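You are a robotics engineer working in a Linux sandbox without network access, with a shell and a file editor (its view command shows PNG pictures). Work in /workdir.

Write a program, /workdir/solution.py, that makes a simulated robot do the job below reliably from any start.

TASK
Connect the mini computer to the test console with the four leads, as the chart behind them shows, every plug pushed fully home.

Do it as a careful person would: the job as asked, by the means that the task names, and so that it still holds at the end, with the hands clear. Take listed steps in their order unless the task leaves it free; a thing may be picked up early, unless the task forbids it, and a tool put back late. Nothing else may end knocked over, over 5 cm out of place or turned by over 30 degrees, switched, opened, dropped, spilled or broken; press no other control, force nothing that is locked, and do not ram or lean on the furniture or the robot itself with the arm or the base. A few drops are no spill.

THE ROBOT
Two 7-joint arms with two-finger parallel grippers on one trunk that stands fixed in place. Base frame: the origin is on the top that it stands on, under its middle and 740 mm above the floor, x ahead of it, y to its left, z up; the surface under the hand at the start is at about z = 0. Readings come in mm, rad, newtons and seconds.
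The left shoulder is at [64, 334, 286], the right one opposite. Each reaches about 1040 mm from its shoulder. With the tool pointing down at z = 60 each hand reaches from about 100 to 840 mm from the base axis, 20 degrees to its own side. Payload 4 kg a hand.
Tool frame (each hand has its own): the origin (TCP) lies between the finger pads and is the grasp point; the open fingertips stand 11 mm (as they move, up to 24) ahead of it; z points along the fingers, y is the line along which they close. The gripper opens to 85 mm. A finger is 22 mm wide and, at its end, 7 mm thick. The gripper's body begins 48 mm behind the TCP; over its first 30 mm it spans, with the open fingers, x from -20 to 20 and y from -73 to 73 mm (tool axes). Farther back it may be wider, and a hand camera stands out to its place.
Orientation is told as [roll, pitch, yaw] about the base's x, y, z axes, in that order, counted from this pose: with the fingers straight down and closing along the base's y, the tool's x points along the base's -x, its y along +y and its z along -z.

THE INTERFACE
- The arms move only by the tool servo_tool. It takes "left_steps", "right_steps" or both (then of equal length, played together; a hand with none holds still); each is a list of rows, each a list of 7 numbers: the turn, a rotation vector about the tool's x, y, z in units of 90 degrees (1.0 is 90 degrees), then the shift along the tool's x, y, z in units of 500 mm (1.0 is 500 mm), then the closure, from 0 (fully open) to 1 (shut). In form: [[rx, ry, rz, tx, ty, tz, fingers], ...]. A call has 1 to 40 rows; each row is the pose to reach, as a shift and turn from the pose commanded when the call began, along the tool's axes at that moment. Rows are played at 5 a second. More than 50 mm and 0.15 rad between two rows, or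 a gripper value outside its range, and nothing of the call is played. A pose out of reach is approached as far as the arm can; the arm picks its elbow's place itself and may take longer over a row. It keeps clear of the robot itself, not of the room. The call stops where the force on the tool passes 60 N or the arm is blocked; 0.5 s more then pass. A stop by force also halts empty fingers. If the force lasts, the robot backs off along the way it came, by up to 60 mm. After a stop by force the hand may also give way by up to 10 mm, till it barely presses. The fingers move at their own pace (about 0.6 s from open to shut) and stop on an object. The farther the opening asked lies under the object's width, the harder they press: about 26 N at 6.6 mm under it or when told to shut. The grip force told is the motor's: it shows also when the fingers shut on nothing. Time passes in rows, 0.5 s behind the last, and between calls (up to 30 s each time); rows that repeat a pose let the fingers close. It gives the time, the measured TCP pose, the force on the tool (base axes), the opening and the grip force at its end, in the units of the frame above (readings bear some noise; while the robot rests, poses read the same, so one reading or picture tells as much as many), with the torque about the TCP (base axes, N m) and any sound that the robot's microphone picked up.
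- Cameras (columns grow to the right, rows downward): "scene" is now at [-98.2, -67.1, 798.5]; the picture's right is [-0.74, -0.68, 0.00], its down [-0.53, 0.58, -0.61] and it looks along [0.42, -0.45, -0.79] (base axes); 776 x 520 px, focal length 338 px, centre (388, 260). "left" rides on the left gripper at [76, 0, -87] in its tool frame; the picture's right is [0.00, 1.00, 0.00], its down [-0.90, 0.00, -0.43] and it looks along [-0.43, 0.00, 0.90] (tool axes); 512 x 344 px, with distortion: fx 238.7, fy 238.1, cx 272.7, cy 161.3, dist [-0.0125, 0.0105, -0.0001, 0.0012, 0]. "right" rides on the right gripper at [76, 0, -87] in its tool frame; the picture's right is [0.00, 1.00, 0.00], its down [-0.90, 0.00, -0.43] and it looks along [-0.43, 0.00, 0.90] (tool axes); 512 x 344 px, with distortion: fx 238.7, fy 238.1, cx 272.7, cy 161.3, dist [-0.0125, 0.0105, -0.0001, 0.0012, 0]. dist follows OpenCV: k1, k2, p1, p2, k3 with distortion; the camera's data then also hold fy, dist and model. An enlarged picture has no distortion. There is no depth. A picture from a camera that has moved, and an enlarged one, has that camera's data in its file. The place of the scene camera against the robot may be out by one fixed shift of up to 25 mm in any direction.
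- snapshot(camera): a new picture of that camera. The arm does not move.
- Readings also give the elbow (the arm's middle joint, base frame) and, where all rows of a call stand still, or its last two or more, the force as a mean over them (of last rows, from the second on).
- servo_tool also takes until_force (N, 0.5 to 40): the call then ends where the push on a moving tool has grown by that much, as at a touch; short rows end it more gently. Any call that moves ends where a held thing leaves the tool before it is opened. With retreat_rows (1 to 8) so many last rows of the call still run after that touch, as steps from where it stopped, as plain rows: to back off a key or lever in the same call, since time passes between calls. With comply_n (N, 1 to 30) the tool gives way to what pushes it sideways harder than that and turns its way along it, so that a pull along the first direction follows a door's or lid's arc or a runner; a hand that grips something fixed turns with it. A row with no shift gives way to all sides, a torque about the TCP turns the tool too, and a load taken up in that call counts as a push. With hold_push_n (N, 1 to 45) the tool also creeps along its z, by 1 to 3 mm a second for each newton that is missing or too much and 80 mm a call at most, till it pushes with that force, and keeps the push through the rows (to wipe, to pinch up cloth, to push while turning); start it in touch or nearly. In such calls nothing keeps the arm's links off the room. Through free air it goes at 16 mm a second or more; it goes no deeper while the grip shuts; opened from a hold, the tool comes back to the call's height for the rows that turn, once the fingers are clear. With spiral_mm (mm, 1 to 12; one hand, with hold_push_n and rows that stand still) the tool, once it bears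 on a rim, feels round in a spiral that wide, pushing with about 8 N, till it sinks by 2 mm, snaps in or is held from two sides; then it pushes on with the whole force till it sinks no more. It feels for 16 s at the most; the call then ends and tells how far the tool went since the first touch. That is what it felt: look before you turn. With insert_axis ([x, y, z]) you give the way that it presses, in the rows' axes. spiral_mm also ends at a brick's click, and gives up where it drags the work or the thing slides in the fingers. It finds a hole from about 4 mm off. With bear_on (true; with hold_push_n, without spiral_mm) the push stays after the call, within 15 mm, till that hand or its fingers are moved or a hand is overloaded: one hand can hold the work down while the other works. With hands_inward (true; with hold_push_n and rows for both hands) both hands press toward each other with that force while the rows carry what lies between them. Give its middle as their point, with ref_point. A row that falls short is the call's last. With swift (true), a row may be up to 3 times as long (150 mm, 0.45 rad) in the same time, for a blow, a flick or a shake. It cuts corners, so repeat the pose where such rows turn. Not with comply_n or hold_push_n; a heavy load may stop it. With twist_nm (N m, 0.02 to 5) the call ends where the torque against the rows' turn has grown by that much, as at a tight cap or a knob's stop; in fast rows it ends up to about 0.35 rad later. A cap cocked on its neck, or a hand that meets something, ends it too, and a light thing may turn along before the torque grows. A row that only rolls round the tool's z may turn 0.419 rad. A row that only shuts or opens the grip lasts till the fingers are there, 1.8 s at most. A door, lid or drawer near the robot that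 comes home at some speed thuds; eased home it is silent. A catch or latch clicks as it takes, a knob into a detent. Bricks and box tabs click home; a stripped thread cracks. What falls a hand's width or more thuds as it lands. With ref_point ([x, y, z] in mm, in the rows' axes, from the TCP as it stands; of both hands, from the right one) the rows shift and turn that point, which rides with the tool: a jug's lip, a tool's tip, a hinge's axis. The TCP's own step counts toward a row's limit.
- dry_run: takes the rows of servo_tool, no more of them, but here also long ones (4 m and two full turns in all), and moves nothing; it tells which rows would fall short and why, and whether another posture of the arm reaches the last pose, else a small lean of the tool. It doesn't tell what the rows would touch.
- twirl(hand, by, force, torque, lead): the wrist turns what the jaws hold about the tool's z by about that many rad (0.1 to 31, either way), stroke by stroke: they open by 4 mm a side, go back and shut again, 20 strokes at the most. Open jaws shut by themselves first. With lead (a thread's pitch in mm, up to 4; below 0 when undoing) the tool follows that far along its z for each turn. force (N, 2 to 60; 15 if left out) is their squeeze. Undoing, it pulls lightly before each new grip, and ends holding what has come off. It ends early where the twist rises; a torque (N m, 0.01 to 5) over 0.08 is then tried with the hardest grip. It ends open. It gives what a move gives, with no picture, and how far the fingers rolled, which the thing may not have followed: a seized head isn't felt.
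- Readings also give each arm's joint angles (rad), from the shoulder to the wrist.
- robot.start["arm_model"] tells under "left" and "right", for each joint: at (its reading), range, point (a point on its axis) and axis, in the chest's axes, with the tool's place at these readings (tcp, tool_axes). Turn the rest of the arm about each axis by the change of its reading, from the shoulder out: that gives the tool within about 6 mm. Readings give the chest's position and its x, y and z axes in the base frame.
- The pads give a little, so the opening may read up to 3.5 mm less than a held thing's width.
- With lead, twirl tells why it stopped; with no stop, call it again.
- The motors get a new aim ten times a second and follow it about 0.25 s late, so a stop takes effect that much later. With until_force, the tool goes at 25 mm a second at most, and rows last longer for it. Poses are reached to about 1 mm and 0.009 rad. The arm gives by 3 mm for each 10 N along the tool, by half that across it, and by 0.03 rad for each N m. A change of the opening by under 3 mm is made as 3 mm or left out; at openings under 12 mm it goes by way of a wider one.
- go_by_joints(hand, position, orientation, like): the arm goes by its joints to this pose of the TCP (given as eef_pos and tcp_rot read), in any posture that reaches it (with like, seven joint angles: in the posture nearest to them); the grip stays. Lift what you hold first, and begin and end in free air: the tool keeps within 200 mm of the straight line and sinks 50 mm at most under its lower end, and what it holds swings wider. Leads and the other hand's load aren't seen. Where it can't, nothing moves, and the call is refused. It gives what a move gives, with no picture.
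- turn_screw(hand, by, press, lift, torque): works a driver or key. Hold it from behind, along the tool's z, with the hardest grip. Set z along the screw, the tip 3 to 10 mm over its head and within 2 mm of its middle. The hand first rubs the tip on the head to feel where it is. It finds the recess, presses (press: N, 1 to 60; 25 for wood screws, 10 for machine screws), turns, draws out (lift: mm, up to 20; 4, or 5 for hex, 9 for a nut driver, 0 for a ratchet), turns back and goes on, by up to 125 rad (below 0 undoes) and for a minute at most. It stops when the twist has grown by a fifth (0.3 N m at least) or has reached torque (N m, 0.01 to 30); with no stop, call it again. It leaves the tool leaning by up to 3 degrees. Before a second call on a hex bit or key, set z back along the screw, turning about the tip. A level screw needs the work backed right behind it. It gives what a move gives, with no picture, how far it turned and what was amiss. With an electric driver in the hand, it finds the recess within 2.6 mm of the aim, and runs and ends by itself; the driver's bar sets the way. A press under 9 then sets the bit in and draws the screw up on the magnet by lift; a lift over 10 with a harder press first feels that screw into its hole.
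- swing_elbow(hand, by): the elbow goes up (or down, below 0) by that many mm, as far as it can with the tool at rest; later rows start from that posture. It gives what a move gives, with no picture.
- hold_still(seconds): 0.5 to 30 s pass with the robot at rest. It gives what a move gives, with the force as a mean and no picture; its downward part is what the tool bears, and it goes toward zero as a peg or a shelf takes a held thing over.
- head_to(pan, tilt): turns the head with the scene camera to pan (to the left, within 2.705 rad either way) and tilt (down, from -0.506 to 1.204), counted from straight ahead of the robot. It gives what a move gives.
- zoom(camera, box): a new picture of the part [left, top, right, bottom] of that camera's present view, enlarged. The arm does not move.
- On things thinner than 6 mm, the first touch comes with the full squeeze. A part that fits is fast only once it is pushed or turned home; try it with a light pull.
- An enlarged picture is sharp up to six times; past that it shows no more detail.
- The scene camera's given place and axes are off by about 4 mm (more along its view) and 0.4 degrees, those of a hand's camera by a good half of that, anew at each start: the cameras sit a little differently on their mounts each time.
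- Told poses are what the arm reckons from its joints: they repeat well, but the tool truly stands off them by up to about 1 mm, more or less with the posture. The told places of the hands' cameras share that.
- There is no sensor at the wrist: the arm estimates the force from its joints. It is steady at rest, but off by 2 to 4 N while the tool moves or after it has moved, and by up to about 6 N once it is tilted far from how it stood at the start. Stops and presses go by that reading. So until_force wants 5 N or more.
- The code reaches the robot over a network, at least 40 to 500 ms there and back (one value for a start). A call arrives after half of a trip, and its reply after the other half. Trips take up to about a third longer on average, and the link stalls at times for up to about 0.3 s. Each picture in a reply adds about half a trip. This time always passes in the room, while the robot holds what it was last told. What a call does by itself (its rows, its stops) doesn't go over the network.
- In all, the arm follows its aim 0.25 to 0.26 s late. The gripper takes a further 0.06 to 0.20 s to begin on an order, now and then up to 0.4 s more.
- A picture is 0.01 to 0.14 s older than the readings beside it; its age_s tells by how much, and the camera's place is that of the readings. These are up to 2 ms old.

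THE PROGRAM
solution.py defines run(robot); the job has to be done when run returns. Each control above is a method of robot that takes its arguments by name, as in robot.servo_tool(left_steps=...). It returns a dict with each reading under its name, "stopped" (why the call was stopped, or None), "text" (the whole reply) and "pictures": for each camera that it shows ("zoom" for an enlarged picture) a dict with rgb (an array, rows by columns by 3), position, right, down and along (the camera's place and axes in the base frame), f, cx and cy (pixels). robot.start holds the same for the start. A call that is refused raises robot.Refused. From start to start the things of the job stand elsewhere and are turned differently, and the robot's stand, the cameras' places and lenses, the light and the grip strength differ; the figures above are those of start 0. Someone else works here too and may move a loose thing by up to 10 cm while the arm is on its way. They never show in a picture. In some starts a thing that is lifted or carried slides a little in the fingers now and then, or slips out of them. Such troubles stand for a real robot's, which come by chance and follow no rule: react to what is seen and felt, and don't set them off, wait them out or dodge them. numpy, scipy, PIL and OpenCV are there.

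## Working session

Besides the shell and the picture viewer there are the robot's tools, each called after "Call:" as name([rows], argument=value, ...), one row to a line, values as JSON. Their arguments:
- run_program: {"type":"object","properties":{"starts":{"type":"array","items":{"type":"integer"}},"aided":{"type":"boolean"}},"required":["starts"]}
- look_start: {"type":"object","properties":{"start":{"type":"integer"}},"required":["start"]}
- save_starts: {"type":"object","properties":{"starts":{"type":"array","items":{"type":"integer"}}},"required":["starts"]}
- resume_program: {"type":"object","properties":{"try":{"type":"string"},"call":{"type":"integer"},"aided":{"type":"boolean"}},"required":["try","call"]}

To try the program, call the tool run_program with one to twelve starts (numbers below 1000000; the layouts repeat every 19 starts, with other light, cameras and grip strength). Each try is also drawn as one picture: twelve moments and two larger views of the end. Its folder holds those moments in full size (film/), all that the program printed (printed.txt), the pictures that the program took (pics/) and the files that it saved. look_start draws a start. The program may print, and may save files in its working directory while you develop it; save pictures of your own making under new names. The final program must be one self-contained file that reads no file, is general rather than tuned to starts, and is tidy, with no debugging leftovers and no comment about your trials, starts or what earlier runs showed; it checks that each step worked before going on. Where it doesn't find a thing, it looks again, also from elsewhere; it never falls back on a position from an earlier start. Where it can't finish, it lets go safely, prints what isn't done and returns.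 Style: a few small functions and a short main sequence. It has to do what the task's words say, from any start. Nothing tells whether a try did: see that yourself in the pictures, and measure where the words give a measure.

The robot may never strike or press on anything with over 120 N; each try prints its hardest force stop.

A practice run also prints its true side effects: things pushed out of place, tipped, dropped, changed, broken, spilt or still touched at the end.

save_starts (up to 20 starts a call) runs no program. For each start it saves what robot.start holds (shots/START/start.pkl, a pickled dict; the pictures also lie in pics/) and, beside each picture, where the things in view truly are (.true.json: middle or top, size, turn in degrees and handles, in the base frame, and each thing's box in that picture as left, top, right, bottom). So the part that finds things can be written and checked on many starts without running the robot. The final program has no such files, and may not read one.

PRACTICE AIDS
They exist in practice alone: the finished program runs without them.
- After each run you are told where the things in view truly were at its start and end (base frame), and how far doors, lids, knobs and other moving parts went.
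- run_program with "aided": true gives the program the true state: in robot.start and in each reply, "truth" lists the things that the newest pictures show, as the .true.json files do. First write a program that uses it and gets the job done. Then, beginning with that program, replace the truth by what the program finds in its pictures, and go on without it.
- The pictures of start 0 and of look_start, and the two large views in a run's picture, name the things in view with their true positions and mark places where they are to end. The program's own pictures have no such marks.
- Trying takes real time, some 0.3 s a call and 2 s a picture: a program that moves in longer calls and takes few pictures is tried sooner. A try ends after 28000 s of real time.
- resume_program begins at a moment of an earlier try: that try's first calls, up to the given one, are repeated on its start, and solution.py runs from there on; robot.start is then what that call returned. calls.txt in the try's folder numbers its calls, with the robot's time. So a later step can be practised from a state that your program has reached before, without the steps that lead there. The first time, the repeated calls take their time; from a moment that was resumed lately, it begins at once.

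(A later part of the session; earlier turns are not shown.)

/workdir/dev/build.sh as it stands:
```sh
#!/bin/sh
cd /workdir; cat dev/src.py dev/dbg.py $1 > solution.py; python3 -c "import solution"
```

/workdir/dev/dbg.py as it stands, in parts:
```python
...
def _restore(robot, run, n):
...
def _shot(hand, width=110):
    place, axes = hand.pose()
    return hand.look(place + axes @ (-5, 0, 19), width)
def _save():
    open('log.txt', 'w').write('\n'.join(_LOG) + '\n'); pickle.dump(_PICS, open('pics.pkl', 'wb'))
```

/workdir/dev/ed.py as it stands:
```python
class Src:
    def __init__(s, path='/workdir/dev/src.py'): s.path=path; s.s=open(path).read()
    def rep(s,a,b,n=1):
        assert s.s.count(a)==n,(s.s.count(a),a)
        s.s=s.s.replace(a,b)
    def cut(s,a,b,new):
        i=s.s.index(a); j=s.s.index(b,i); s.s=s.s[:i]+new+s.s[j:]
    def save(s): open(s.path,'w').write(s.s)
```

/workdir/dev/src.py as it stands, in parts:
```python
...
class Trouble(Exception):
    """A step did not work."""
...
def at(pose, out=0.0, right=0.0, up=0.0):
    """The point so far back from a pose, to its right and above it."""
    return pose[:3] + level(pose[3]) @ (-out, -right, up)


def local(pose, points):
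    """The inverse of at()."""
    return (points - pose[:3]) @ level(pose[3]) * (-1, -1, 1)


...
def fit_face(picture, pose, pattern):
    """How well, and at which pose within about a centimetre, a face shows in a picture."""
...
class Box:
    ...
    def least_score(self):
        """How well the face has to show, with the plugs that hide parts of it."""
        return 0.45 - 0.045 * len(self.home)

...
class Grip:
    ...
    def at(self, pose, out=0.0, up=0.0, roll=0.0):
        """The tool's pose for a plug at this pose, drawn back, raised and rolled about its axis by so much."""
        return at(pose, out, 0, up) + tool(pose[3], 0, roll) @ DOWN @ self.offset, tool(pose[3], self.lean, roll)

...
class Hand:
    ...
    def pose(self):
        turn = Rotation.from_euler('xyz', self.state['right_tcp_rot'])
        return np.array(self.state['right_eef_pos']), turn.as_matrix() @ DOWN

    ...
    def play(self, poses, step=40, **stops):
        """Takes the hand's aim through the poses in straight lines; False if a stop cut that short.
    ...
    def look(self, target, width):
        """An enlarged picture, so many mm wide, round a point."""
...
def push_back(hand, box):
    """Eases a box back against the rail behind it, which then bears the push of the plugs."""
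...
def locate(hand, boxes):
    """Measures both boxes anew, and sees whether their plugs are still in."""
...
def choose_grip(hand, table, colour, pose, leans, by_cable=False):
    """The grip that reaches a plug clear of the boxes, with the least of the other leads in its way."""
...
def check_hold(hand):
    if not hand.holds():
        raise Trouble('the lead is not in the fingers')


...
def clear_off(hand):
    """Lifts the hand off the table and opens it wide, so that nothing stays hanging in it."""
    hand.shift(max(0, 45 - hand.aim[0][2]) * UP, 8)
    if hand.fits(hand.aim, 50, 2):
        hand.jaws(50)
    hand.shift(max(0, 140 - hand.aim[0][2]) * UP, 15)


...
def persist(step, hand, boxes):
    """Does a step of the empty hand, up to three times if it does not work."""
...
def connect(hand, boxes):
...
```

View /tmp/a.png

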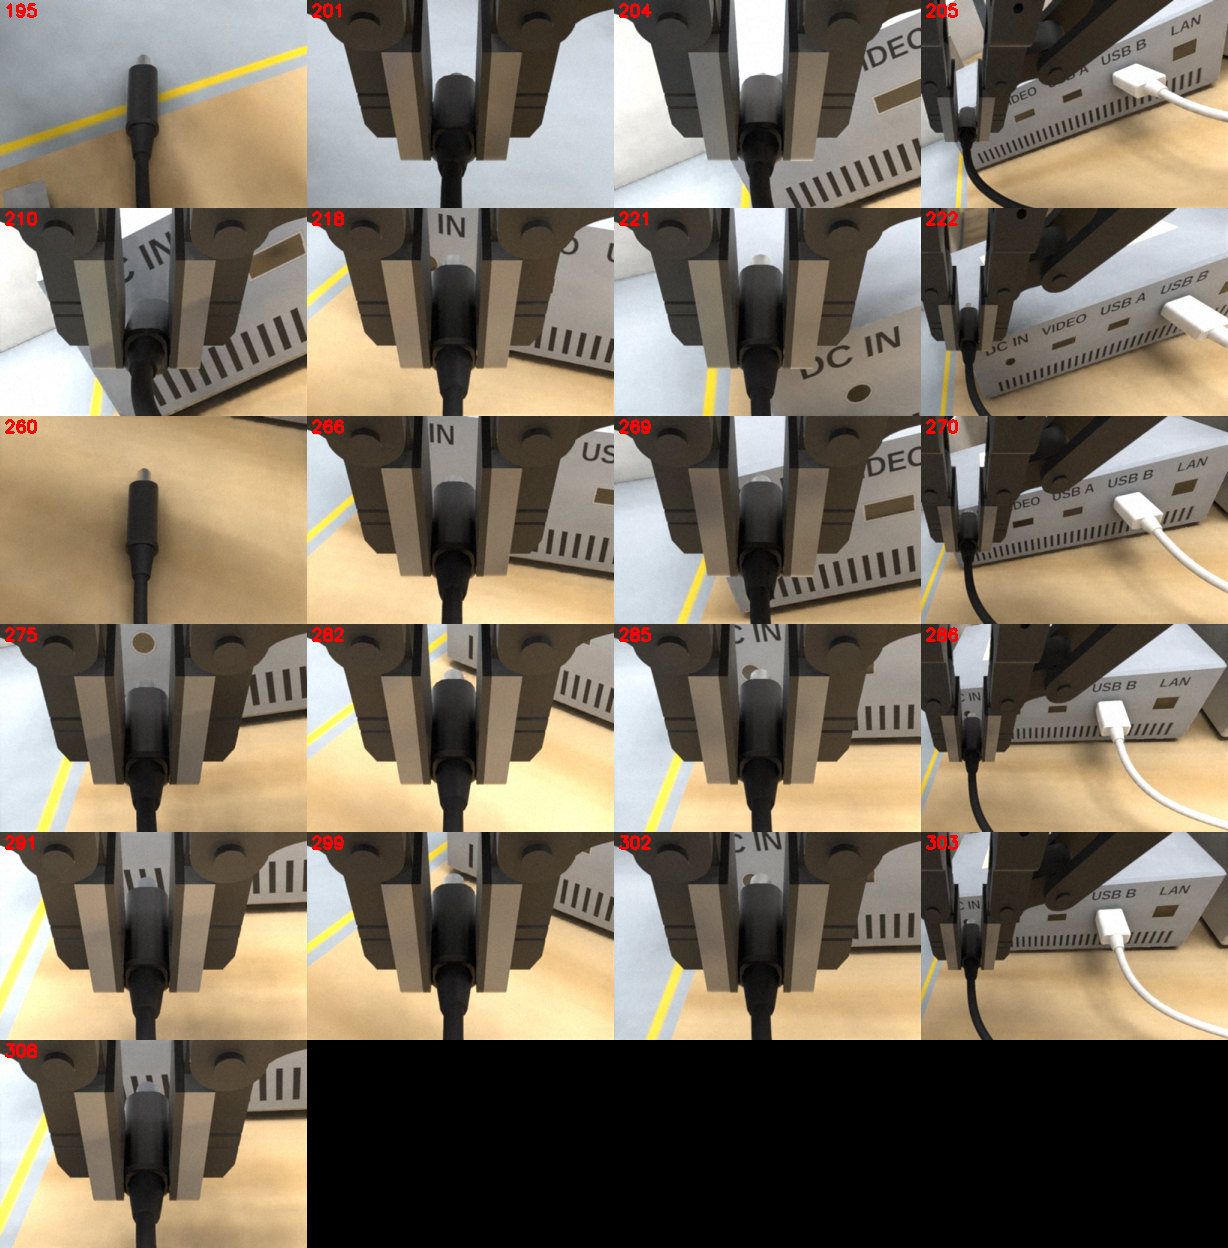

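```bash
cd /workdir && python3 - <<'E'
import re,glob,numpy as np
rows=[]
for f in sorted(glob.glob('runs/02[0-6]_start*/log.txt')):
    L=open(f).read().split('\n')
    for i,l in enumerate(L):
        if '> plug_in' in l:
            fit=None
            for x in L[i+1:i+14]:
                if '> ' in x: break
                if '< fit_face' in x:
                    sc=float(re.search(r'\(([-\d.]+),',x).group(1))
                    a,b=[np.array(t.split(),float) for t in re.findall(r'\[([-\d\. ]+)\]',x.split('fit_face')[1])[:2]]
                    fit=(sc,np.linalg.norm((a-b)[:2]),a[3]-b[3],a[2]-b[2])
                if '< press' in x and fit: rows.append((f[5:-8],'True' in x,*fit)); break
ok=np.array([r[2:] for r in rows if r[1]]); print(len(ok))
print('score pct',np.percentile(ok[:,0],[0,2,10,50]).round(2)); print('dist',np.percentile(ok[:,1],[50,90,97,100]).round(1)); print('yaw',np.percentile(abs(ok[:,2]),[50,90,97,100]).round(1))
for r in rows:
    if r[3]>5 or not r[1]: print(r[0],r[1],np.round(r[2:],2))
E
```

```text
208
score pct [0.19 0.21 0.32 0.56]
dist [ 1.   2.9  9.8 13.4]
yaw [0.1 0.3 0.9 5.2]
020_start38 False [ 0.47  2.06  0.1  -0.4 ]
020_start38 True [ 0.51 10.82  5.2  -0.2 ]
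020_start38 False [ 0.27  2.24 -0.1  -1.5 ]
020_start38 False [ 0.26  2.25  0.   -1.3 ]
020_start38 False [ 0.28  2.15  0.   -0.6 ]
020_start38 False [ 0.26  2.25  0.   -0.4 ]
020_start38 False [ 0.27  2.28  0.1  -0.7 ]
020_start38 False [ 0.32  2.56  0.   -0.9 ]
020_start38 True [ 0.23 12.26  2.9   5.4 ]
020_start42 False [ 0.44  2.11  0.1  -0.1 ]
020_start42 False [ 0.45  6.29  1.4  -0.1 ]
020_start50 False [ 0.44  0.41 -0.1   0.1 ]
020_start50 False [0.43 2.94 0.   0.1 ]
021_start57 True [ 0.19  9.59 -0.3  -2.8 ]
021_start66 False [0.68 0.89 0.   0.8 ]
021_start66 True [0.64 6.62 1.3  0.6 ]
024_start58 False [0.69 2.52 0.2  0.6 ]
024_start58 True [0.35 5.37 0.3  0.3 ]
024_start60 False [ 0.7   0.82 -0.1   0.4 ]
024_start60 True [ 0.24  9.81 -0.1   0.2 ]
024_start63 True [ 0.2  10.94  0.4   2.8 ]
024_start64 True [ 0.23 12.97  2.2   5.4 ]
024_start65 False [0.19 8.9  1.7  3.5 ]
024_start65 True [0.21 5.41 1.4  1.5 ]
024_start67 False [ 0.35  0.4  -0.1  -0.1 ]
026_start59 False [0.62 0.82 0.   0.2 ]
026_start70 True [ 0.2  11.56  0.6   3.6 ]
026_start72 True [ 0.24 13.37  1.8   5.9 ]
026_start73 False [ 0.63  3.96 -0.2   0.3 ]
026_start73 False [ 0.64  4.36 -0.1   0.5 ]
026_start73 False [ 0.57 16.45 -9.9   0.6 ]
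026_start73 False [ 0.55 16.34 -9.9   0.7 ]
026_start76 False [0.7  0.85 0.   0.9 ]
026_start78 False [ 0.32  0.22  0.1  -0.1 ]
```

```bash
cd /workdir && python3 - <<'E'
import re
for run in ('026_start59','026_start78','026_start76'):
    L=open(f'runs/{run}/log.txt').read().split('\n')
    i=[k for k,l in enumerate(L) if '< press False' in l][0]
    j=[k for k,l in enumerate(L) if '< press' in l and k>i][0]
    print('==',run)
    for l in L[i-16:i+2]+['...']+L[j-4:j+2]:
        print(re.sub(r' +',' ',re.sub(r' q \[[^]]*\]','',l))[:210])
E
```

```text
== 026_start59
[120 195s] > take Grip(white,14,5/5) [520.9 -54. 4.5 101.5]
[121 201s] . 9 [529.2 -58.7 91.2] [ 14.2 0.1 101.4] F [-1.1 0.5 1.2] op 85.3 0.1 
[122 203s] . 4 [529.3 -58.8 91.4] [ 14.2 0.1 101.4] F [-1.1 0.4 1.2] op 25.5 0.1 
[123 203s] < fit_plug (0.78,[520. -54.6 4.5 105.4]) white [520.9 -54. 4.5 101.5]
[124 206s] . 5 [528.6 -59.8 40.9] [ 13.9 -0.1 105.4] F [-1.6 1.1 3. ] op 25.5 0.1 
[125 208s] . 6 [529.2 -59.5 25.8] [ 13.9 0. 105.4] F [ 0.5 -0.5 10.4] op 25.5 0.1 
[126 209s] . 2 [529.1 -59.7 27.6] [ 13.9 -0.1 105.4] F [ 0.1 -0.2 0.4] op 25.5 0.0 
[127 211s] . 4 [528.7 -59.8 27.5] [ 13.9 -0.1 105.4] F [ 0.4 -1.1 0.8] op 16.1 37.6 
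[128 213s] . 6 [528.9 -59.8 82.3] [ 13.9 -0.1 105.4] F [-1.3 0.6 -0.6] op 16.1 37.6 
[129 213s] > plug_in computer
[130 216s] . 10 [573.3 -72.1 73.3] [13.9 0. 45.1] F [-1.2 2.1 1.5] op 16.1 37.8 
[131 219s] . 5 [572.8 -21.6 86.3] [13.9 0. 45.2] F [0.5 0.5 0.5] op 16.1 38.0 
[133 219s] < fit_face (0.62,[538.9 31. 1.7 45.2]) [538.1 30.8 1.5 45.2] 
[134 221s] . 5 [572.8 -17.9 58.4] [13.9 0. 45.1] F [0.5 1.6 4. ] op 16.1 37.9 
[135 223s] . 4 [573.2 -6.5 58.6] [13.9 0. 45.2] F [ 1.8 -1.7 0.8] op 16.1 37.8 
[136 240s] . 5 [569.1 4.9 61.7] [13.2 1.7 45.2] F [-4.1 -5.5 -7.9] op 16.1 37.8 {'the right tool went since the first touch': '[-0.8, 5.6, 2.6]'}
[136 240s] < press False 
[137 243s] . 9 [572.6 -20.2 66.4] [14.2 1.2 45.1] F [-1.8 3.9 0.4] op 16.1 37.4 
...
[150 266s] < fit_face (0.63,[533.4 30. 2.1 45.2]) [538.1 30.8 1.5 45.2] 
[151 268s] . 5 [573.1 -17.9 58.5] [14. -0.2 45. ] F [0.8 2.8 4.8] op 16.1 37.7 
[152 270s] . 4 [573.5 -6.6 58.7] [14. 0.3 45. ] F [ 0.1 -0.6 2.2] op 16.1 37.6 
[153 276s] . 5 [568.4 12.4 59.3] [12.2 0.1 44.5] F [-0.6 -0.3 -0.6] op 16.1 37.8 {'stopped': 'stopped in row 5 (right hand): it sank and bears again, or i', 'the right tool went since the first touch': '[3.8, 1
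[153 276s] < press True 
[154 278s] . 4 [568.4 12.4 59.2] [12.2 0.1 44.5] F [-0.7 0.7 -1.1] op 20.0 0.1 
== 026_start78
[245 488s] > take Grip(red,14,5/5) [ 482.4 -210.2 5.5 155.8]
[246 497s] . 16 [ 491.4 -206.6 91.5] [ 14.1 0. 155.9] F [0.8 0.5 0.5] op 84.8 0.0 
[247 499s] . 4 [ 491.8 -206.7 91.6] [ 14.1 0. 155.8] F [0.6 0.5 0.5] op 30.0 0.1 
[248 499s] < fit_plug (0.95,[ 481.9 -211.1 5.5 156.9]) red [ 482.4 -210.2 5.5 155.8]
[249 503s] . 5 [ 491.4 -207.5 40.9] [ 13.8 0.2 156.9] F [ 0.4 0.8 -0.6] op 30.0 0.0 
[250 505s] . 6 [ 491.2 -207.7 25.5] [ 14.1 0. 156.8] F [-0.2 -0.4 7.5] op 30.0 0.0 
[251 506s] . 2 [ 491.4 -207.7 27.5] [ 14.1 0. 156.8] F [-0.1 0.6 -0.3] op 30.0 0.1 
[252 508s] . 4 [ 491.4 -207.7 27.4] [ 14.1 0. 156.8] F [ 0.1 0.7 -0.3] op 19.9 27.5 
[253 510s] . 6 [ 490.9 -207.7 81.9] [ 14.1 0. 156.8] F [ 0.1 0.9 -1.3] op 19.9 28.0 
[254 510s] > plug_in computer
[255 518s] . 18 [503.3 -72.4 82.9] [14.2 0.1 45.1] F [-1. -2. -1.3] op 19.9 28.0 
[256 521s] . 5 [503.7 -21.8 85.3] [14.2 0.1 45.2] F [-0.5 -0.1 -1. ] op 19.9 28.2 
[258 521s] < fit_face (0.32,[539.1 30.8 1.9 45. ]) [538.9 30.7 2. 44.9] 
[259 525s] . 5 [503.7 -18.7 57. ] [14.1 0.1 44.7] F [0.7 0.7 0.1] op 19.9 27.7 
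[260 526s] . 4 [504. -6.5 57.5] [13.6 0.1 44.8] F [ 0.1 -0.3 -2.1] op 19.9 27.6 
[261 545s] . 5 [501.2 3.5 57.8] [13.1 -1.3 44.1] F [ 6.8 -9.2 -6.9] op 19.9 27.6 {'the right tool went since the first touch': '[-0.1, 4.1, -0.2]'}
[261 545s] < press False 
[262 547s] . 9 [497.1 -21.1 59.9] [14. -0.8 45. ] F [-0.7 -0.7 -2.2] op 19.9 27.7 
...
[275 574s] < fit_face (0.31,[535.1 28.9 1.6 43.9]) [538.9 30.7 2. 44.9] 
[276 578s] . 5 [504. -18.6 57.3] [13.9 0. 44.8] F [ 0.3 -0.1 -1.5] op 19.9 28.3 
[277 580s] . 4 [504. -7.1 57.5] [13.9 0. 44.7] F [ 0.3 -0.1 -1.1] op 19.9 27.6 
[278 588s] . 5 [500. 8.1 57.7] [12. -0.3 44.1] F [ 0.4 -2.2 -0.9] op 19.9 27.8 {'stopped': 'stopped in row 5 (right hand): it sank and bears again, or i', 'the right tool went since the first touch': '[4.8, 10.
[278 588s] < press True 
[279 590s] . 4 [499.1 7.7 57.7] [12.1 -0.3 44.1] F [-0.4 -1.1 -0.8] op 23.9 0.1 
== 026_start76
[79 123s] > take Grip(white,24,5/5) [730.5 -54.9 4.5 311.2]
[80 131s] . 14 [716.8 -53.8 91.9] [ 24.1 -0.2 -48.9] F [-0.1 -1.3 0.7] op 85.0 0.0 
[81 133s] . 4 [717.2 -53.8 92.2] [ 24.1 -0.1 -48.9] F [ 0.2 -0.9 0.9] op 25.7 0.1 
[82 133s] < fit_plug (0.65,[730.9 -57.2 4.5 308.2]) white [730.5 -54.9 4.5 311.2]
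[83 136s] . 5 [717.9 -56. 41.4] [ 24.1 -0.3 -51.4] F [1.3 0.6 1.7] op 25.7 0.1 
[84 138s] . 6 [717.2 -55.6 26.1] [ 24.1 0.2 -52. ] F [0. 0.1 7.8] op 25.7 0.0 
[85 139s] . 2 [717.4 -55.7 28.4] [ 24. 0.2 -52. ] F [1. 0.4 1.2] op 25.7 0.1 
[86 141s] . 4 [717.4 -55.7 28.4] [ 24. 0.2 -52. ] F [1.3 0.3 1.5] op 16.0 29.5 
[87 143s] . 6 [717.4 -55.7 82.4] [ 24. -0.1 -51.8] F [0.9 0.1 0.7] op 16.0 29.0 
[88 143s] > plug_in console
[89 147s] . 14 [686.3 -75.7 73.7] [23.8 0.4 45. ] F [ 1.3 -0.8 0.1] op 16.0 28.9 
[90 150s] . 5 [686.4 -25.2 87. ] [24.3 -0.2 44.9] F [ 0.4 -0.5 -0.6] op 16.0 29.0 
[92 150s] < fit_face (0.70,[651.8 30.7 1.3 45. ]) [651.2 31.3 0.4 45. ] 
[93 152s] . 5 [685.6 -21.9 58.8] [23.8 -0.1 44.9] F [ 0.2 -0.8 0.4] op 16.0 28.5 
[94 154s] . 4 [686.7 -10.2 58.9] [24.3 0. 44.9] F [-0.3 -0.6 -0.8] op 16.0 29.2 
[95 172s] . 5 [688.4 1.9 63.7] [23.6 2.2 45.7] F [-8.1 -8.4 2.6] op 16.4 29.4 {'the right tool went since the first touch': '[5.4, 2.5, 4.2]'}
[95 172s] < press False 
[96 174s] . 9 [691.8 -23.3 63.3] [24.1 1.6 45.1] F [ 1.2 -0.8 -0.4] op 16.4 28.9 
...
[109 195s] < fit_face (0.69,[651.5 31. 1.4 45. ]) [651.2 31.3 0.4 45. ] 
[110 198s] . 5 [685.8 -21.4 58.5] [24.1 -0.2 44.8] F [ 1. -1.3 0.6] op 16.0 29.9 
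[111 199s] . 4 [686.5 -10.4 59.3] [24.1 -0.3 44.8] F [ 0.8 -1.6 -0.6] op 16.0 29.0 
[112 205s] . 5 [686.3 5.2 59.9] [22.5 0.4 44.3] F [ 0.3 -2.1 1.4] op 16.0 29.2 {'stopped': 'stopped in row 5 (right hand): it sank and bears again, or i', 'the right tool went since the first touch': '[5.6, 5.4
[112 205s] < press True 
[113 207s] . 4 [686.3 5.2 59.9] [22.5 0.4 44.3] F [ 0.6 -1.3 1.3] op 19.9 0.0 
```

```bash
cd /workdir && cat > dev/x3.py <<'E'

def run(robot):
    t = robot.start['time_s']
    run_, n, roll = min([(378, ('026_start73', 208, 25)), (240, ('026_start59', 136, 0)), (545, ('026_start78', 261, 0)), (172, ('026_start76', 95, 0))], key=lambda c: abs(c[0] - t))[1]
    robot, hand, boxes = _restore(robot, run_, n)
    try:
        box = boxes[run_.endswith('76')]
        grip = hand.holding
        seat = box.seat(grip.colour)
        print('depth', local(seat, hand.pose()[0] - grip.at(seat, roll=roll)[0] + seat[:3]))
        hand.play([grip.at(seat, -20, 0, roll)], 3, until_force=22)
        print('depth', local(seat, hand.pose()[0] - grip.at(seat, roll=roll)[0] + seat[:3]), hand.state.get('heard'), hand.state['stopped'], hand.state['right_force'])
        _shot(hand, 72)
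    finally:
        _save()
E
sh dev/build.sh dev/x3.py
```

```text
(no output)
```

Call:
resume_program(try="026_start73", call=208)

```text
start 73: the program ran to its end; ended at 380 s after 3 calls; force stops 0; side effects: power lead a is still touched; picture: runs/027_start73/film.png
truly, at the start (base frame, mm): black power lead middle [355.0, -465.0, 3.0]; black plug middle [215.0, -356.0, 6.0], turned 51.0 degrees; black plug middle [490.0, -579.0, 6.0], turned -129.0 degrees; red video lead middle [280.0, -581.0, 3.0]; red plug middle [392.0, -718.0, 6.0], turned -140.0 degrees; white usb lead middle [416.0, -423.0, 3.0]; white plug middle [282.0, -307.0, 5.0], turned 48.0 degrees; white plug middle [544.0, -544.0, 5.0], turned -132.0 degrees; blue network lead middle [330.0, -525.0, 3.0]; blue plug middle [200.0, -403.0, 6.0], turned 46.0 degrees; blue plug middle [455.0, -652.0, 6.0], turned -134.0 degrees; teal staff t-shirt middle [385.0, -16.0, 56.0], its own corners (two of the hem, then the upper outer ends) [[304.0, -60.0, 6.0], [351.0, -39.0, 5.0], [359.0, -127.0, 19.0], [372.0, -99.0, 5.0]], the middle of its top edge [410.0, 13.0, 100.0], 10% lying open; white washing tub middle [385.0, -15.0, 40.0], turned -45.0 degrees; test console middle [563.0, -429.0, 56.0], turned -45.0 degrees; mini computer middle [413.0, -279.0, 30.0], turned -45.0 degrees
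truly, at the end (base frame, mm): black power lead middle [325.0, -418.0, 25.0]; black plug middle [306.0, -288.0, 38.0], turned -45.0 degrees; black plug middle [461.0, -432.0, 35.0], turned -45.0 degrees; red video lead middle [280.0, -581.0, 3.0]; white usb lead middle [401.0, -490.0, 24.0]; white plug middle [386.0, -356.0, 36.0], turned -45.0 degrees; white plug middle [536.0, -506.0, 36.0], turned -45.0 degrees; blue network lead middle [324.0, -530.0, 3.0]; mini computer middle [413.0, -278.0, 30.0], turned -45.0 degrees; test console middle [564.0, -428.0, 56.0], turned -45.0 degrees; white washing tub middle [385.0, -15.0, 40.0], turned -45.0 degrees; teal staff t-shirt middle [385.0, -16.0, 56.0], its own corners (two of the hem, then the upper outer ends) [[304.0, -60.0, 6.0], [351.0, -39.0, 5.0], [359.0, -127.0, 19.0], [372.0, -99.0, 5.0]], the middle of its top edge [410.0, 13.0, 100.0], 10% lying open
depth [ 7.2 -1.2  5.7]
depth [3.  1.2 5.5] None stopped in row 6 (right hand): the force on the tool changed by as much as was asked; the commanded pose now lies on the row's line, as far along as the tool got [0.3, -0.3, 1.5]
```

Call:
resume_program(try="026_start59", call=136)

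```text
start 59: the program ran to its end; ended at 243 s after 3 calls; force stops 0; side effects: usb lead a is still touched; picture: runs/028_start59/film.png
truly, at the start (base frame, mm): black power lead middle [403.0, -490.0, 3.0]; black plug middle [264.0, -381.0, 6.0], turned 51.0 degrees; black plug middle [537.0, -605.0, 6.0], turned -129.0 degrees; red video lead middle [315.0, -609.0, 3.0]; red plug middle [187.0, -488.0, 6.0], turned 45.0 degrees; red plug middle [438.0, -736.0, 6.0], turned -135.0 degrees; white usb lead middle [443.0, -461.0, 3.0]; white plug middle [313.0, -341.0, 5.0], turned 46.0 degrees; white plug middle [567.0, -586.0, 5.0], turned -134.0 degrees; blue network lead middle [346.0, -564.0, 3.0]; blue plug middle [229.0, -429.0, 6.0], turned 40.0 degrees; blue plug middle [458.0, -703.0, 6.0], turned -140.0 degrees; teal staff t-shirt middle [421.0, -51.0, 56.0], its own corners (two of the hem, then the upper outer ends) [[339.0, -96.0, 6.0], [386.0, -75.0, 5.0], [394.0, -162.0, 19.0], [407.0, -134.0, 5.0]], the middle of its top edge [445.0, -23.0, 100.0], 10% lying open; white washing tub middle [421.0, -50.0, 40.0], turned -45.0 degrees; mini computer middle [448.0, -314.0, 30.0], turned -45.0 degrees
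truly, at the end (base frame, mm): black power lead middle [353.0, -485.0, 13.0]; black plug middle [253.0, -366.0, 6.0], turned 18.0 degrees; black plug middle [497.0, -466.0, 36.0], turned -45.0 degrees; red video lead middle [315.0, -609.0, 3.0]; white usb lead middle [436.0, -522.0, 23.0]; white plug middle [418.0, -387.0, 36.0], turned -45.0 degrees; blue network lead middle [344.0, -565.0, 3.0]; blue plug middle [228.0, -428.0, 6.0], turned 38.0 degrees; mini computer middle [445.0, -310.0, 30.0], turned -45.0 degrees; test console middle [599.0, -463.0, 56.0], turned -45.0 degrees; teal staff t-shirt middle [421.0, -51.0, 56.0], its own corners (two of the hem, then the upper outer ends) [[339.0, -96.0, 6.0], [386.0, -75.0, 5.0], [394.0, -162.0, 19.0], [407.0, -134.0, 5.0]], the middle of its top edge [445.0, -23.0, 100.0], 10% lying open; white washing tub middle [421.0, -50.0, 40.0], turned -45.0 degrees
depth [ 2.4 -4.   3.2]
depth [-2.2 -3.9  1.1] snap stopped in row 7 (right hand): the force on the tool changed by as much as was asked; the commanded pose now lies on the row's line, as far along as the tool got [-0.5, 2.1, -0.7]
```

Call:
resume_program(try="026_start76", call=95)

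```text
start 76: the program ran to its end; ended at 175 s after 3 calls; force stops 0; side effects: console is still touched; usb lead b is still touched; picture: runs/029_start76/film.png
truly, at the start (base frame, mm): black power lead middle [312.0, -459.0, 3.0]; black plug middle [195.0, -327.0, 6.0], turned 40.0 degrees; black plug middle [424.0, -596.0, 6.0], turned -140.0 degrees; red video lead middle [237.0, -544.0, 3.0]; red plug middle [355.0, -676.0, 6.0], turned -137.0 degrees; white usb lead middle [379.0, -409.0, 3.0]; white plug middle [251.0, -289.0, 5.0], turned 46.0 degrees; white plug middle [503.0, -536.0, 5.0], turned -134.0 degrees; blue network lead middle [264.0, -499.0, 3.0]; blue plug middle [387.0, -628.0, 6.0], turned -135.0 degrees; test console middle [527.0, -393.0, 56.0], turned -45.0 degrees; teal staff t-shirt middle [350.0, 19.0, 56.0], its own corners (two of the hem, then the upper outer ends) [[269.0, -25.0, 6.0], [316.0, -4.0, 5.0], [323.0, -91.0, 19.0], [337.0, -64.0, 5.0]], the middle of its top edge [374.0, 48.0, 100.0], 10% lying open; white washing tub middle [350.0, 21.0, 40.0], turned -45.0 degrees; mini computer middle [364.0, -260.0, 30.0], turned -44.0 degrees
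truly, at the end (base frame, mm): black power lead middle [312.0, -459.0, 3.0]; black plug middle [195.0, -327.0, 6.0], turned 40.0 degrees; red video lead middle [237.0, -544.0, 3.0]; red plug middle [355.0, -676.0, 6.0], turned -137.0 degrees; white usb lead middle [357.0, -459.0, 13.0]; white plug middle [261.0, -325.0, 5.0], turned 17.0 degrees; white plug middle [501.0, -470.0, 36.0], turned -45.0 degrees; blue network lead middle [264.0, -499.0, 3.0]; blue plug middle [387.0, -628.0, 6.0], turned -135.0 degrees; test console middle [528.0, -393.0, 56.0], turned -45.0 degrees; mini computer middle [379.0, -244.0, 30.0], turned -45.0 degrees; teal staff t-shirt middle [350.0, 19.0, 56.0], its own corners (two of the hem, then the upper outer ends) [[269.0, -25.0, 6.0], [316.0, -4.0, 5.0], [323.0, -91.0, 19.0], [337.0, -64.0, 5.0]], the middle of its top edge [374.0, 48.0, 100.0], 10% lying open; white washing tub middle [350.0, 21.0, 40.0], turned -45.0 degrees; boxed mouse middle [827.0, -636.0, 19.0], turned -41.0 degrees; boxed charger middle [891.0, -559.0, 17.0], turned -50.0 degrees
depth [1.6 2.1 4.7]
depth [-7.8  0.9 -0.5] snap None [-26.8, -14.6, 4.7]
```

```bash
cd /workdir && python3 - <<'E'
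import sys; sys.path.insert(0,'dev')
from ed import Src
s=Src()
s.rep('''    if fit_face(hand.look(at(box.pose, up=30), 230), box.pose, box.pattern)[0] < box.least_score() / 2:
        raise Trouble(f'the {box.name} is not where it was')
''','''    check_box(hand, box)
''')
s.rep('''def grasp(hand, grip, pose):''','''def check_box(hand, box):
    """Past a held plug only part of a face shows: enough to tell whether the box has moved."""
    score, pose = fit_face(hand.look(at(box.pose, up=30), 230), box.pose, box.pattern)
    moved = score > box.least_score() and np.linalg.norm(pose[:2] - box.pose[:2]) > 8
    if moved or score < box.least_score() / 2:
        raise Trouble(f'the {box.name} is not where it was')


def grasp(hand, grip, pose):''')
s.rep('''            if other is not None and np.linalg.norm(other[:2] - pose[:2]) < 85 and local(table.middle, other[:3])[0] < 110:
                if choose_grip(hand, table, colour, other, []):
                    return colour, box
''','''            if (other is not None and np.linalg.norm(other[:2] - pose[:2]) < 85
                    and local(table.middle, other[:3])[0] < 110 and choose_grip(hand, table, colour, other, [])):
                return colour, box
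''')
s.rep('''def connect(hand, boxes):
''','''def connect(hand, boxes):
    """Works on one end after another, with a new look at everything in between, till none is left."""
''')
s.rep('''def check_hold(hand):
''','''def check_hold(hand):
    """The gap between the fingers tells whether they still hold the lead."""
''')
s.rep('''def open_ends(boxes):
''','''# ---------------------------------------------------------------- the job

def open_ends(boxes):
''')
s.rep('''    for box in boxes:
        if box.backed is None or np.linalg.norm(box.pose[:2] - box.backed) > 8:
            box.backed = box.pose[:2]
            push_back(hand, box)
            locate(hand, boxes)
            box.backed = box.pose[:2]
''','''    for box in boxes:
        if box.backed is None or np.linalg.norm(box.pose[:2] - box.backed) > 8:
            box.backed = box.pose[:2]  # a push that can't be made is not tried again
            push_back(hand, box)
            locate(hand, boxes)
            box.backed = box.pose[:2]
''')
s.rep('''def persist(step, hand, boxes):
    """Does a step of the empty hand, up to three times if it does not work."""
    for _ in range(3):
        try:
            return step(hand, boxes)
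        except Trouble as trouble:
            print(f'{step.__name__}: {trouble}')
            clear_off(hand)
    raise Trouble(f'could not {step.__name__}')
''','''def persist(step, hand, boxes):
    """Does a step of the empty hand, up to three times if it does not work."""
    for _ in range(3):
        try:
            return step(hand, boxes)
        except Trouble as trouble:
            print(f'{step.__name__}: {trouble}')
            clear_off(hand)
    raise Trouble(f'the step "{step.__name__}" failed three times')
''')
s.save()
E
awk 'length>120{print FILENAME": "FNR": "length}' dev/src.py; python3 - <<'E'
import ast,re
t=open('/workdir/dev/src.py').read(); tree=ast.parse(t)
names=[n.name for n in ast.walk(tree) if isinstance(n,(ast.FunctionDef,ast.ClassDef))]+[a.asname or a.name for n in ast.walk(tree) if isinstance(n,(ast.Import,ast.ImportFrom)) for a in n.names]+[x.id for n in tree.body if isinstance(n,ast.Assign) for tt in n.targets for x in ast.walk(tt) if isinstance(x,ast.Name)]
print([n for n in names if len(re.findall(r'\b'+n+r'\b',t))<2])
for f in ast.walk(tree):
    if isinstance(f,ast.FunctionDef):
        used={x.id for x in ast.walk(f) if isinstance(x,ast.Name) and isinstance(x.ctx,ast.Load)}
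        st={x.id for x in ast.walk(f) if isinstance(x,ast.Name) and isinstance(x.ctx,ast.Store)}|{a.arg for a in f.args.args}
        u=st-used-{'_','self'}
        if u: print(f.name,u)
        if f.end_lineno-f.lineno>22: print('long',f.name,f.end_lineno-f.lineno)
E
grep -n '#' dev/src.py | grep -v '# ---'; cp dev/src.py solution.py; python3 -c "import solution"
```

```text
[]
19:# Each plug's body is 28 long: its width and height, the length of its nose, and its socket's size.
22:# Each box has five sockets over a row of vents: the plugs that fit them, from left to right.
26:# The housings and the space round the console's buttons, as two corners (out of the face, right, up).
30:# The wrist lies behind the tool and has to stay within a shell round the shoulder.
706:            box.backed = box.pose[:2]  # a push that can't be made is not tried again
```

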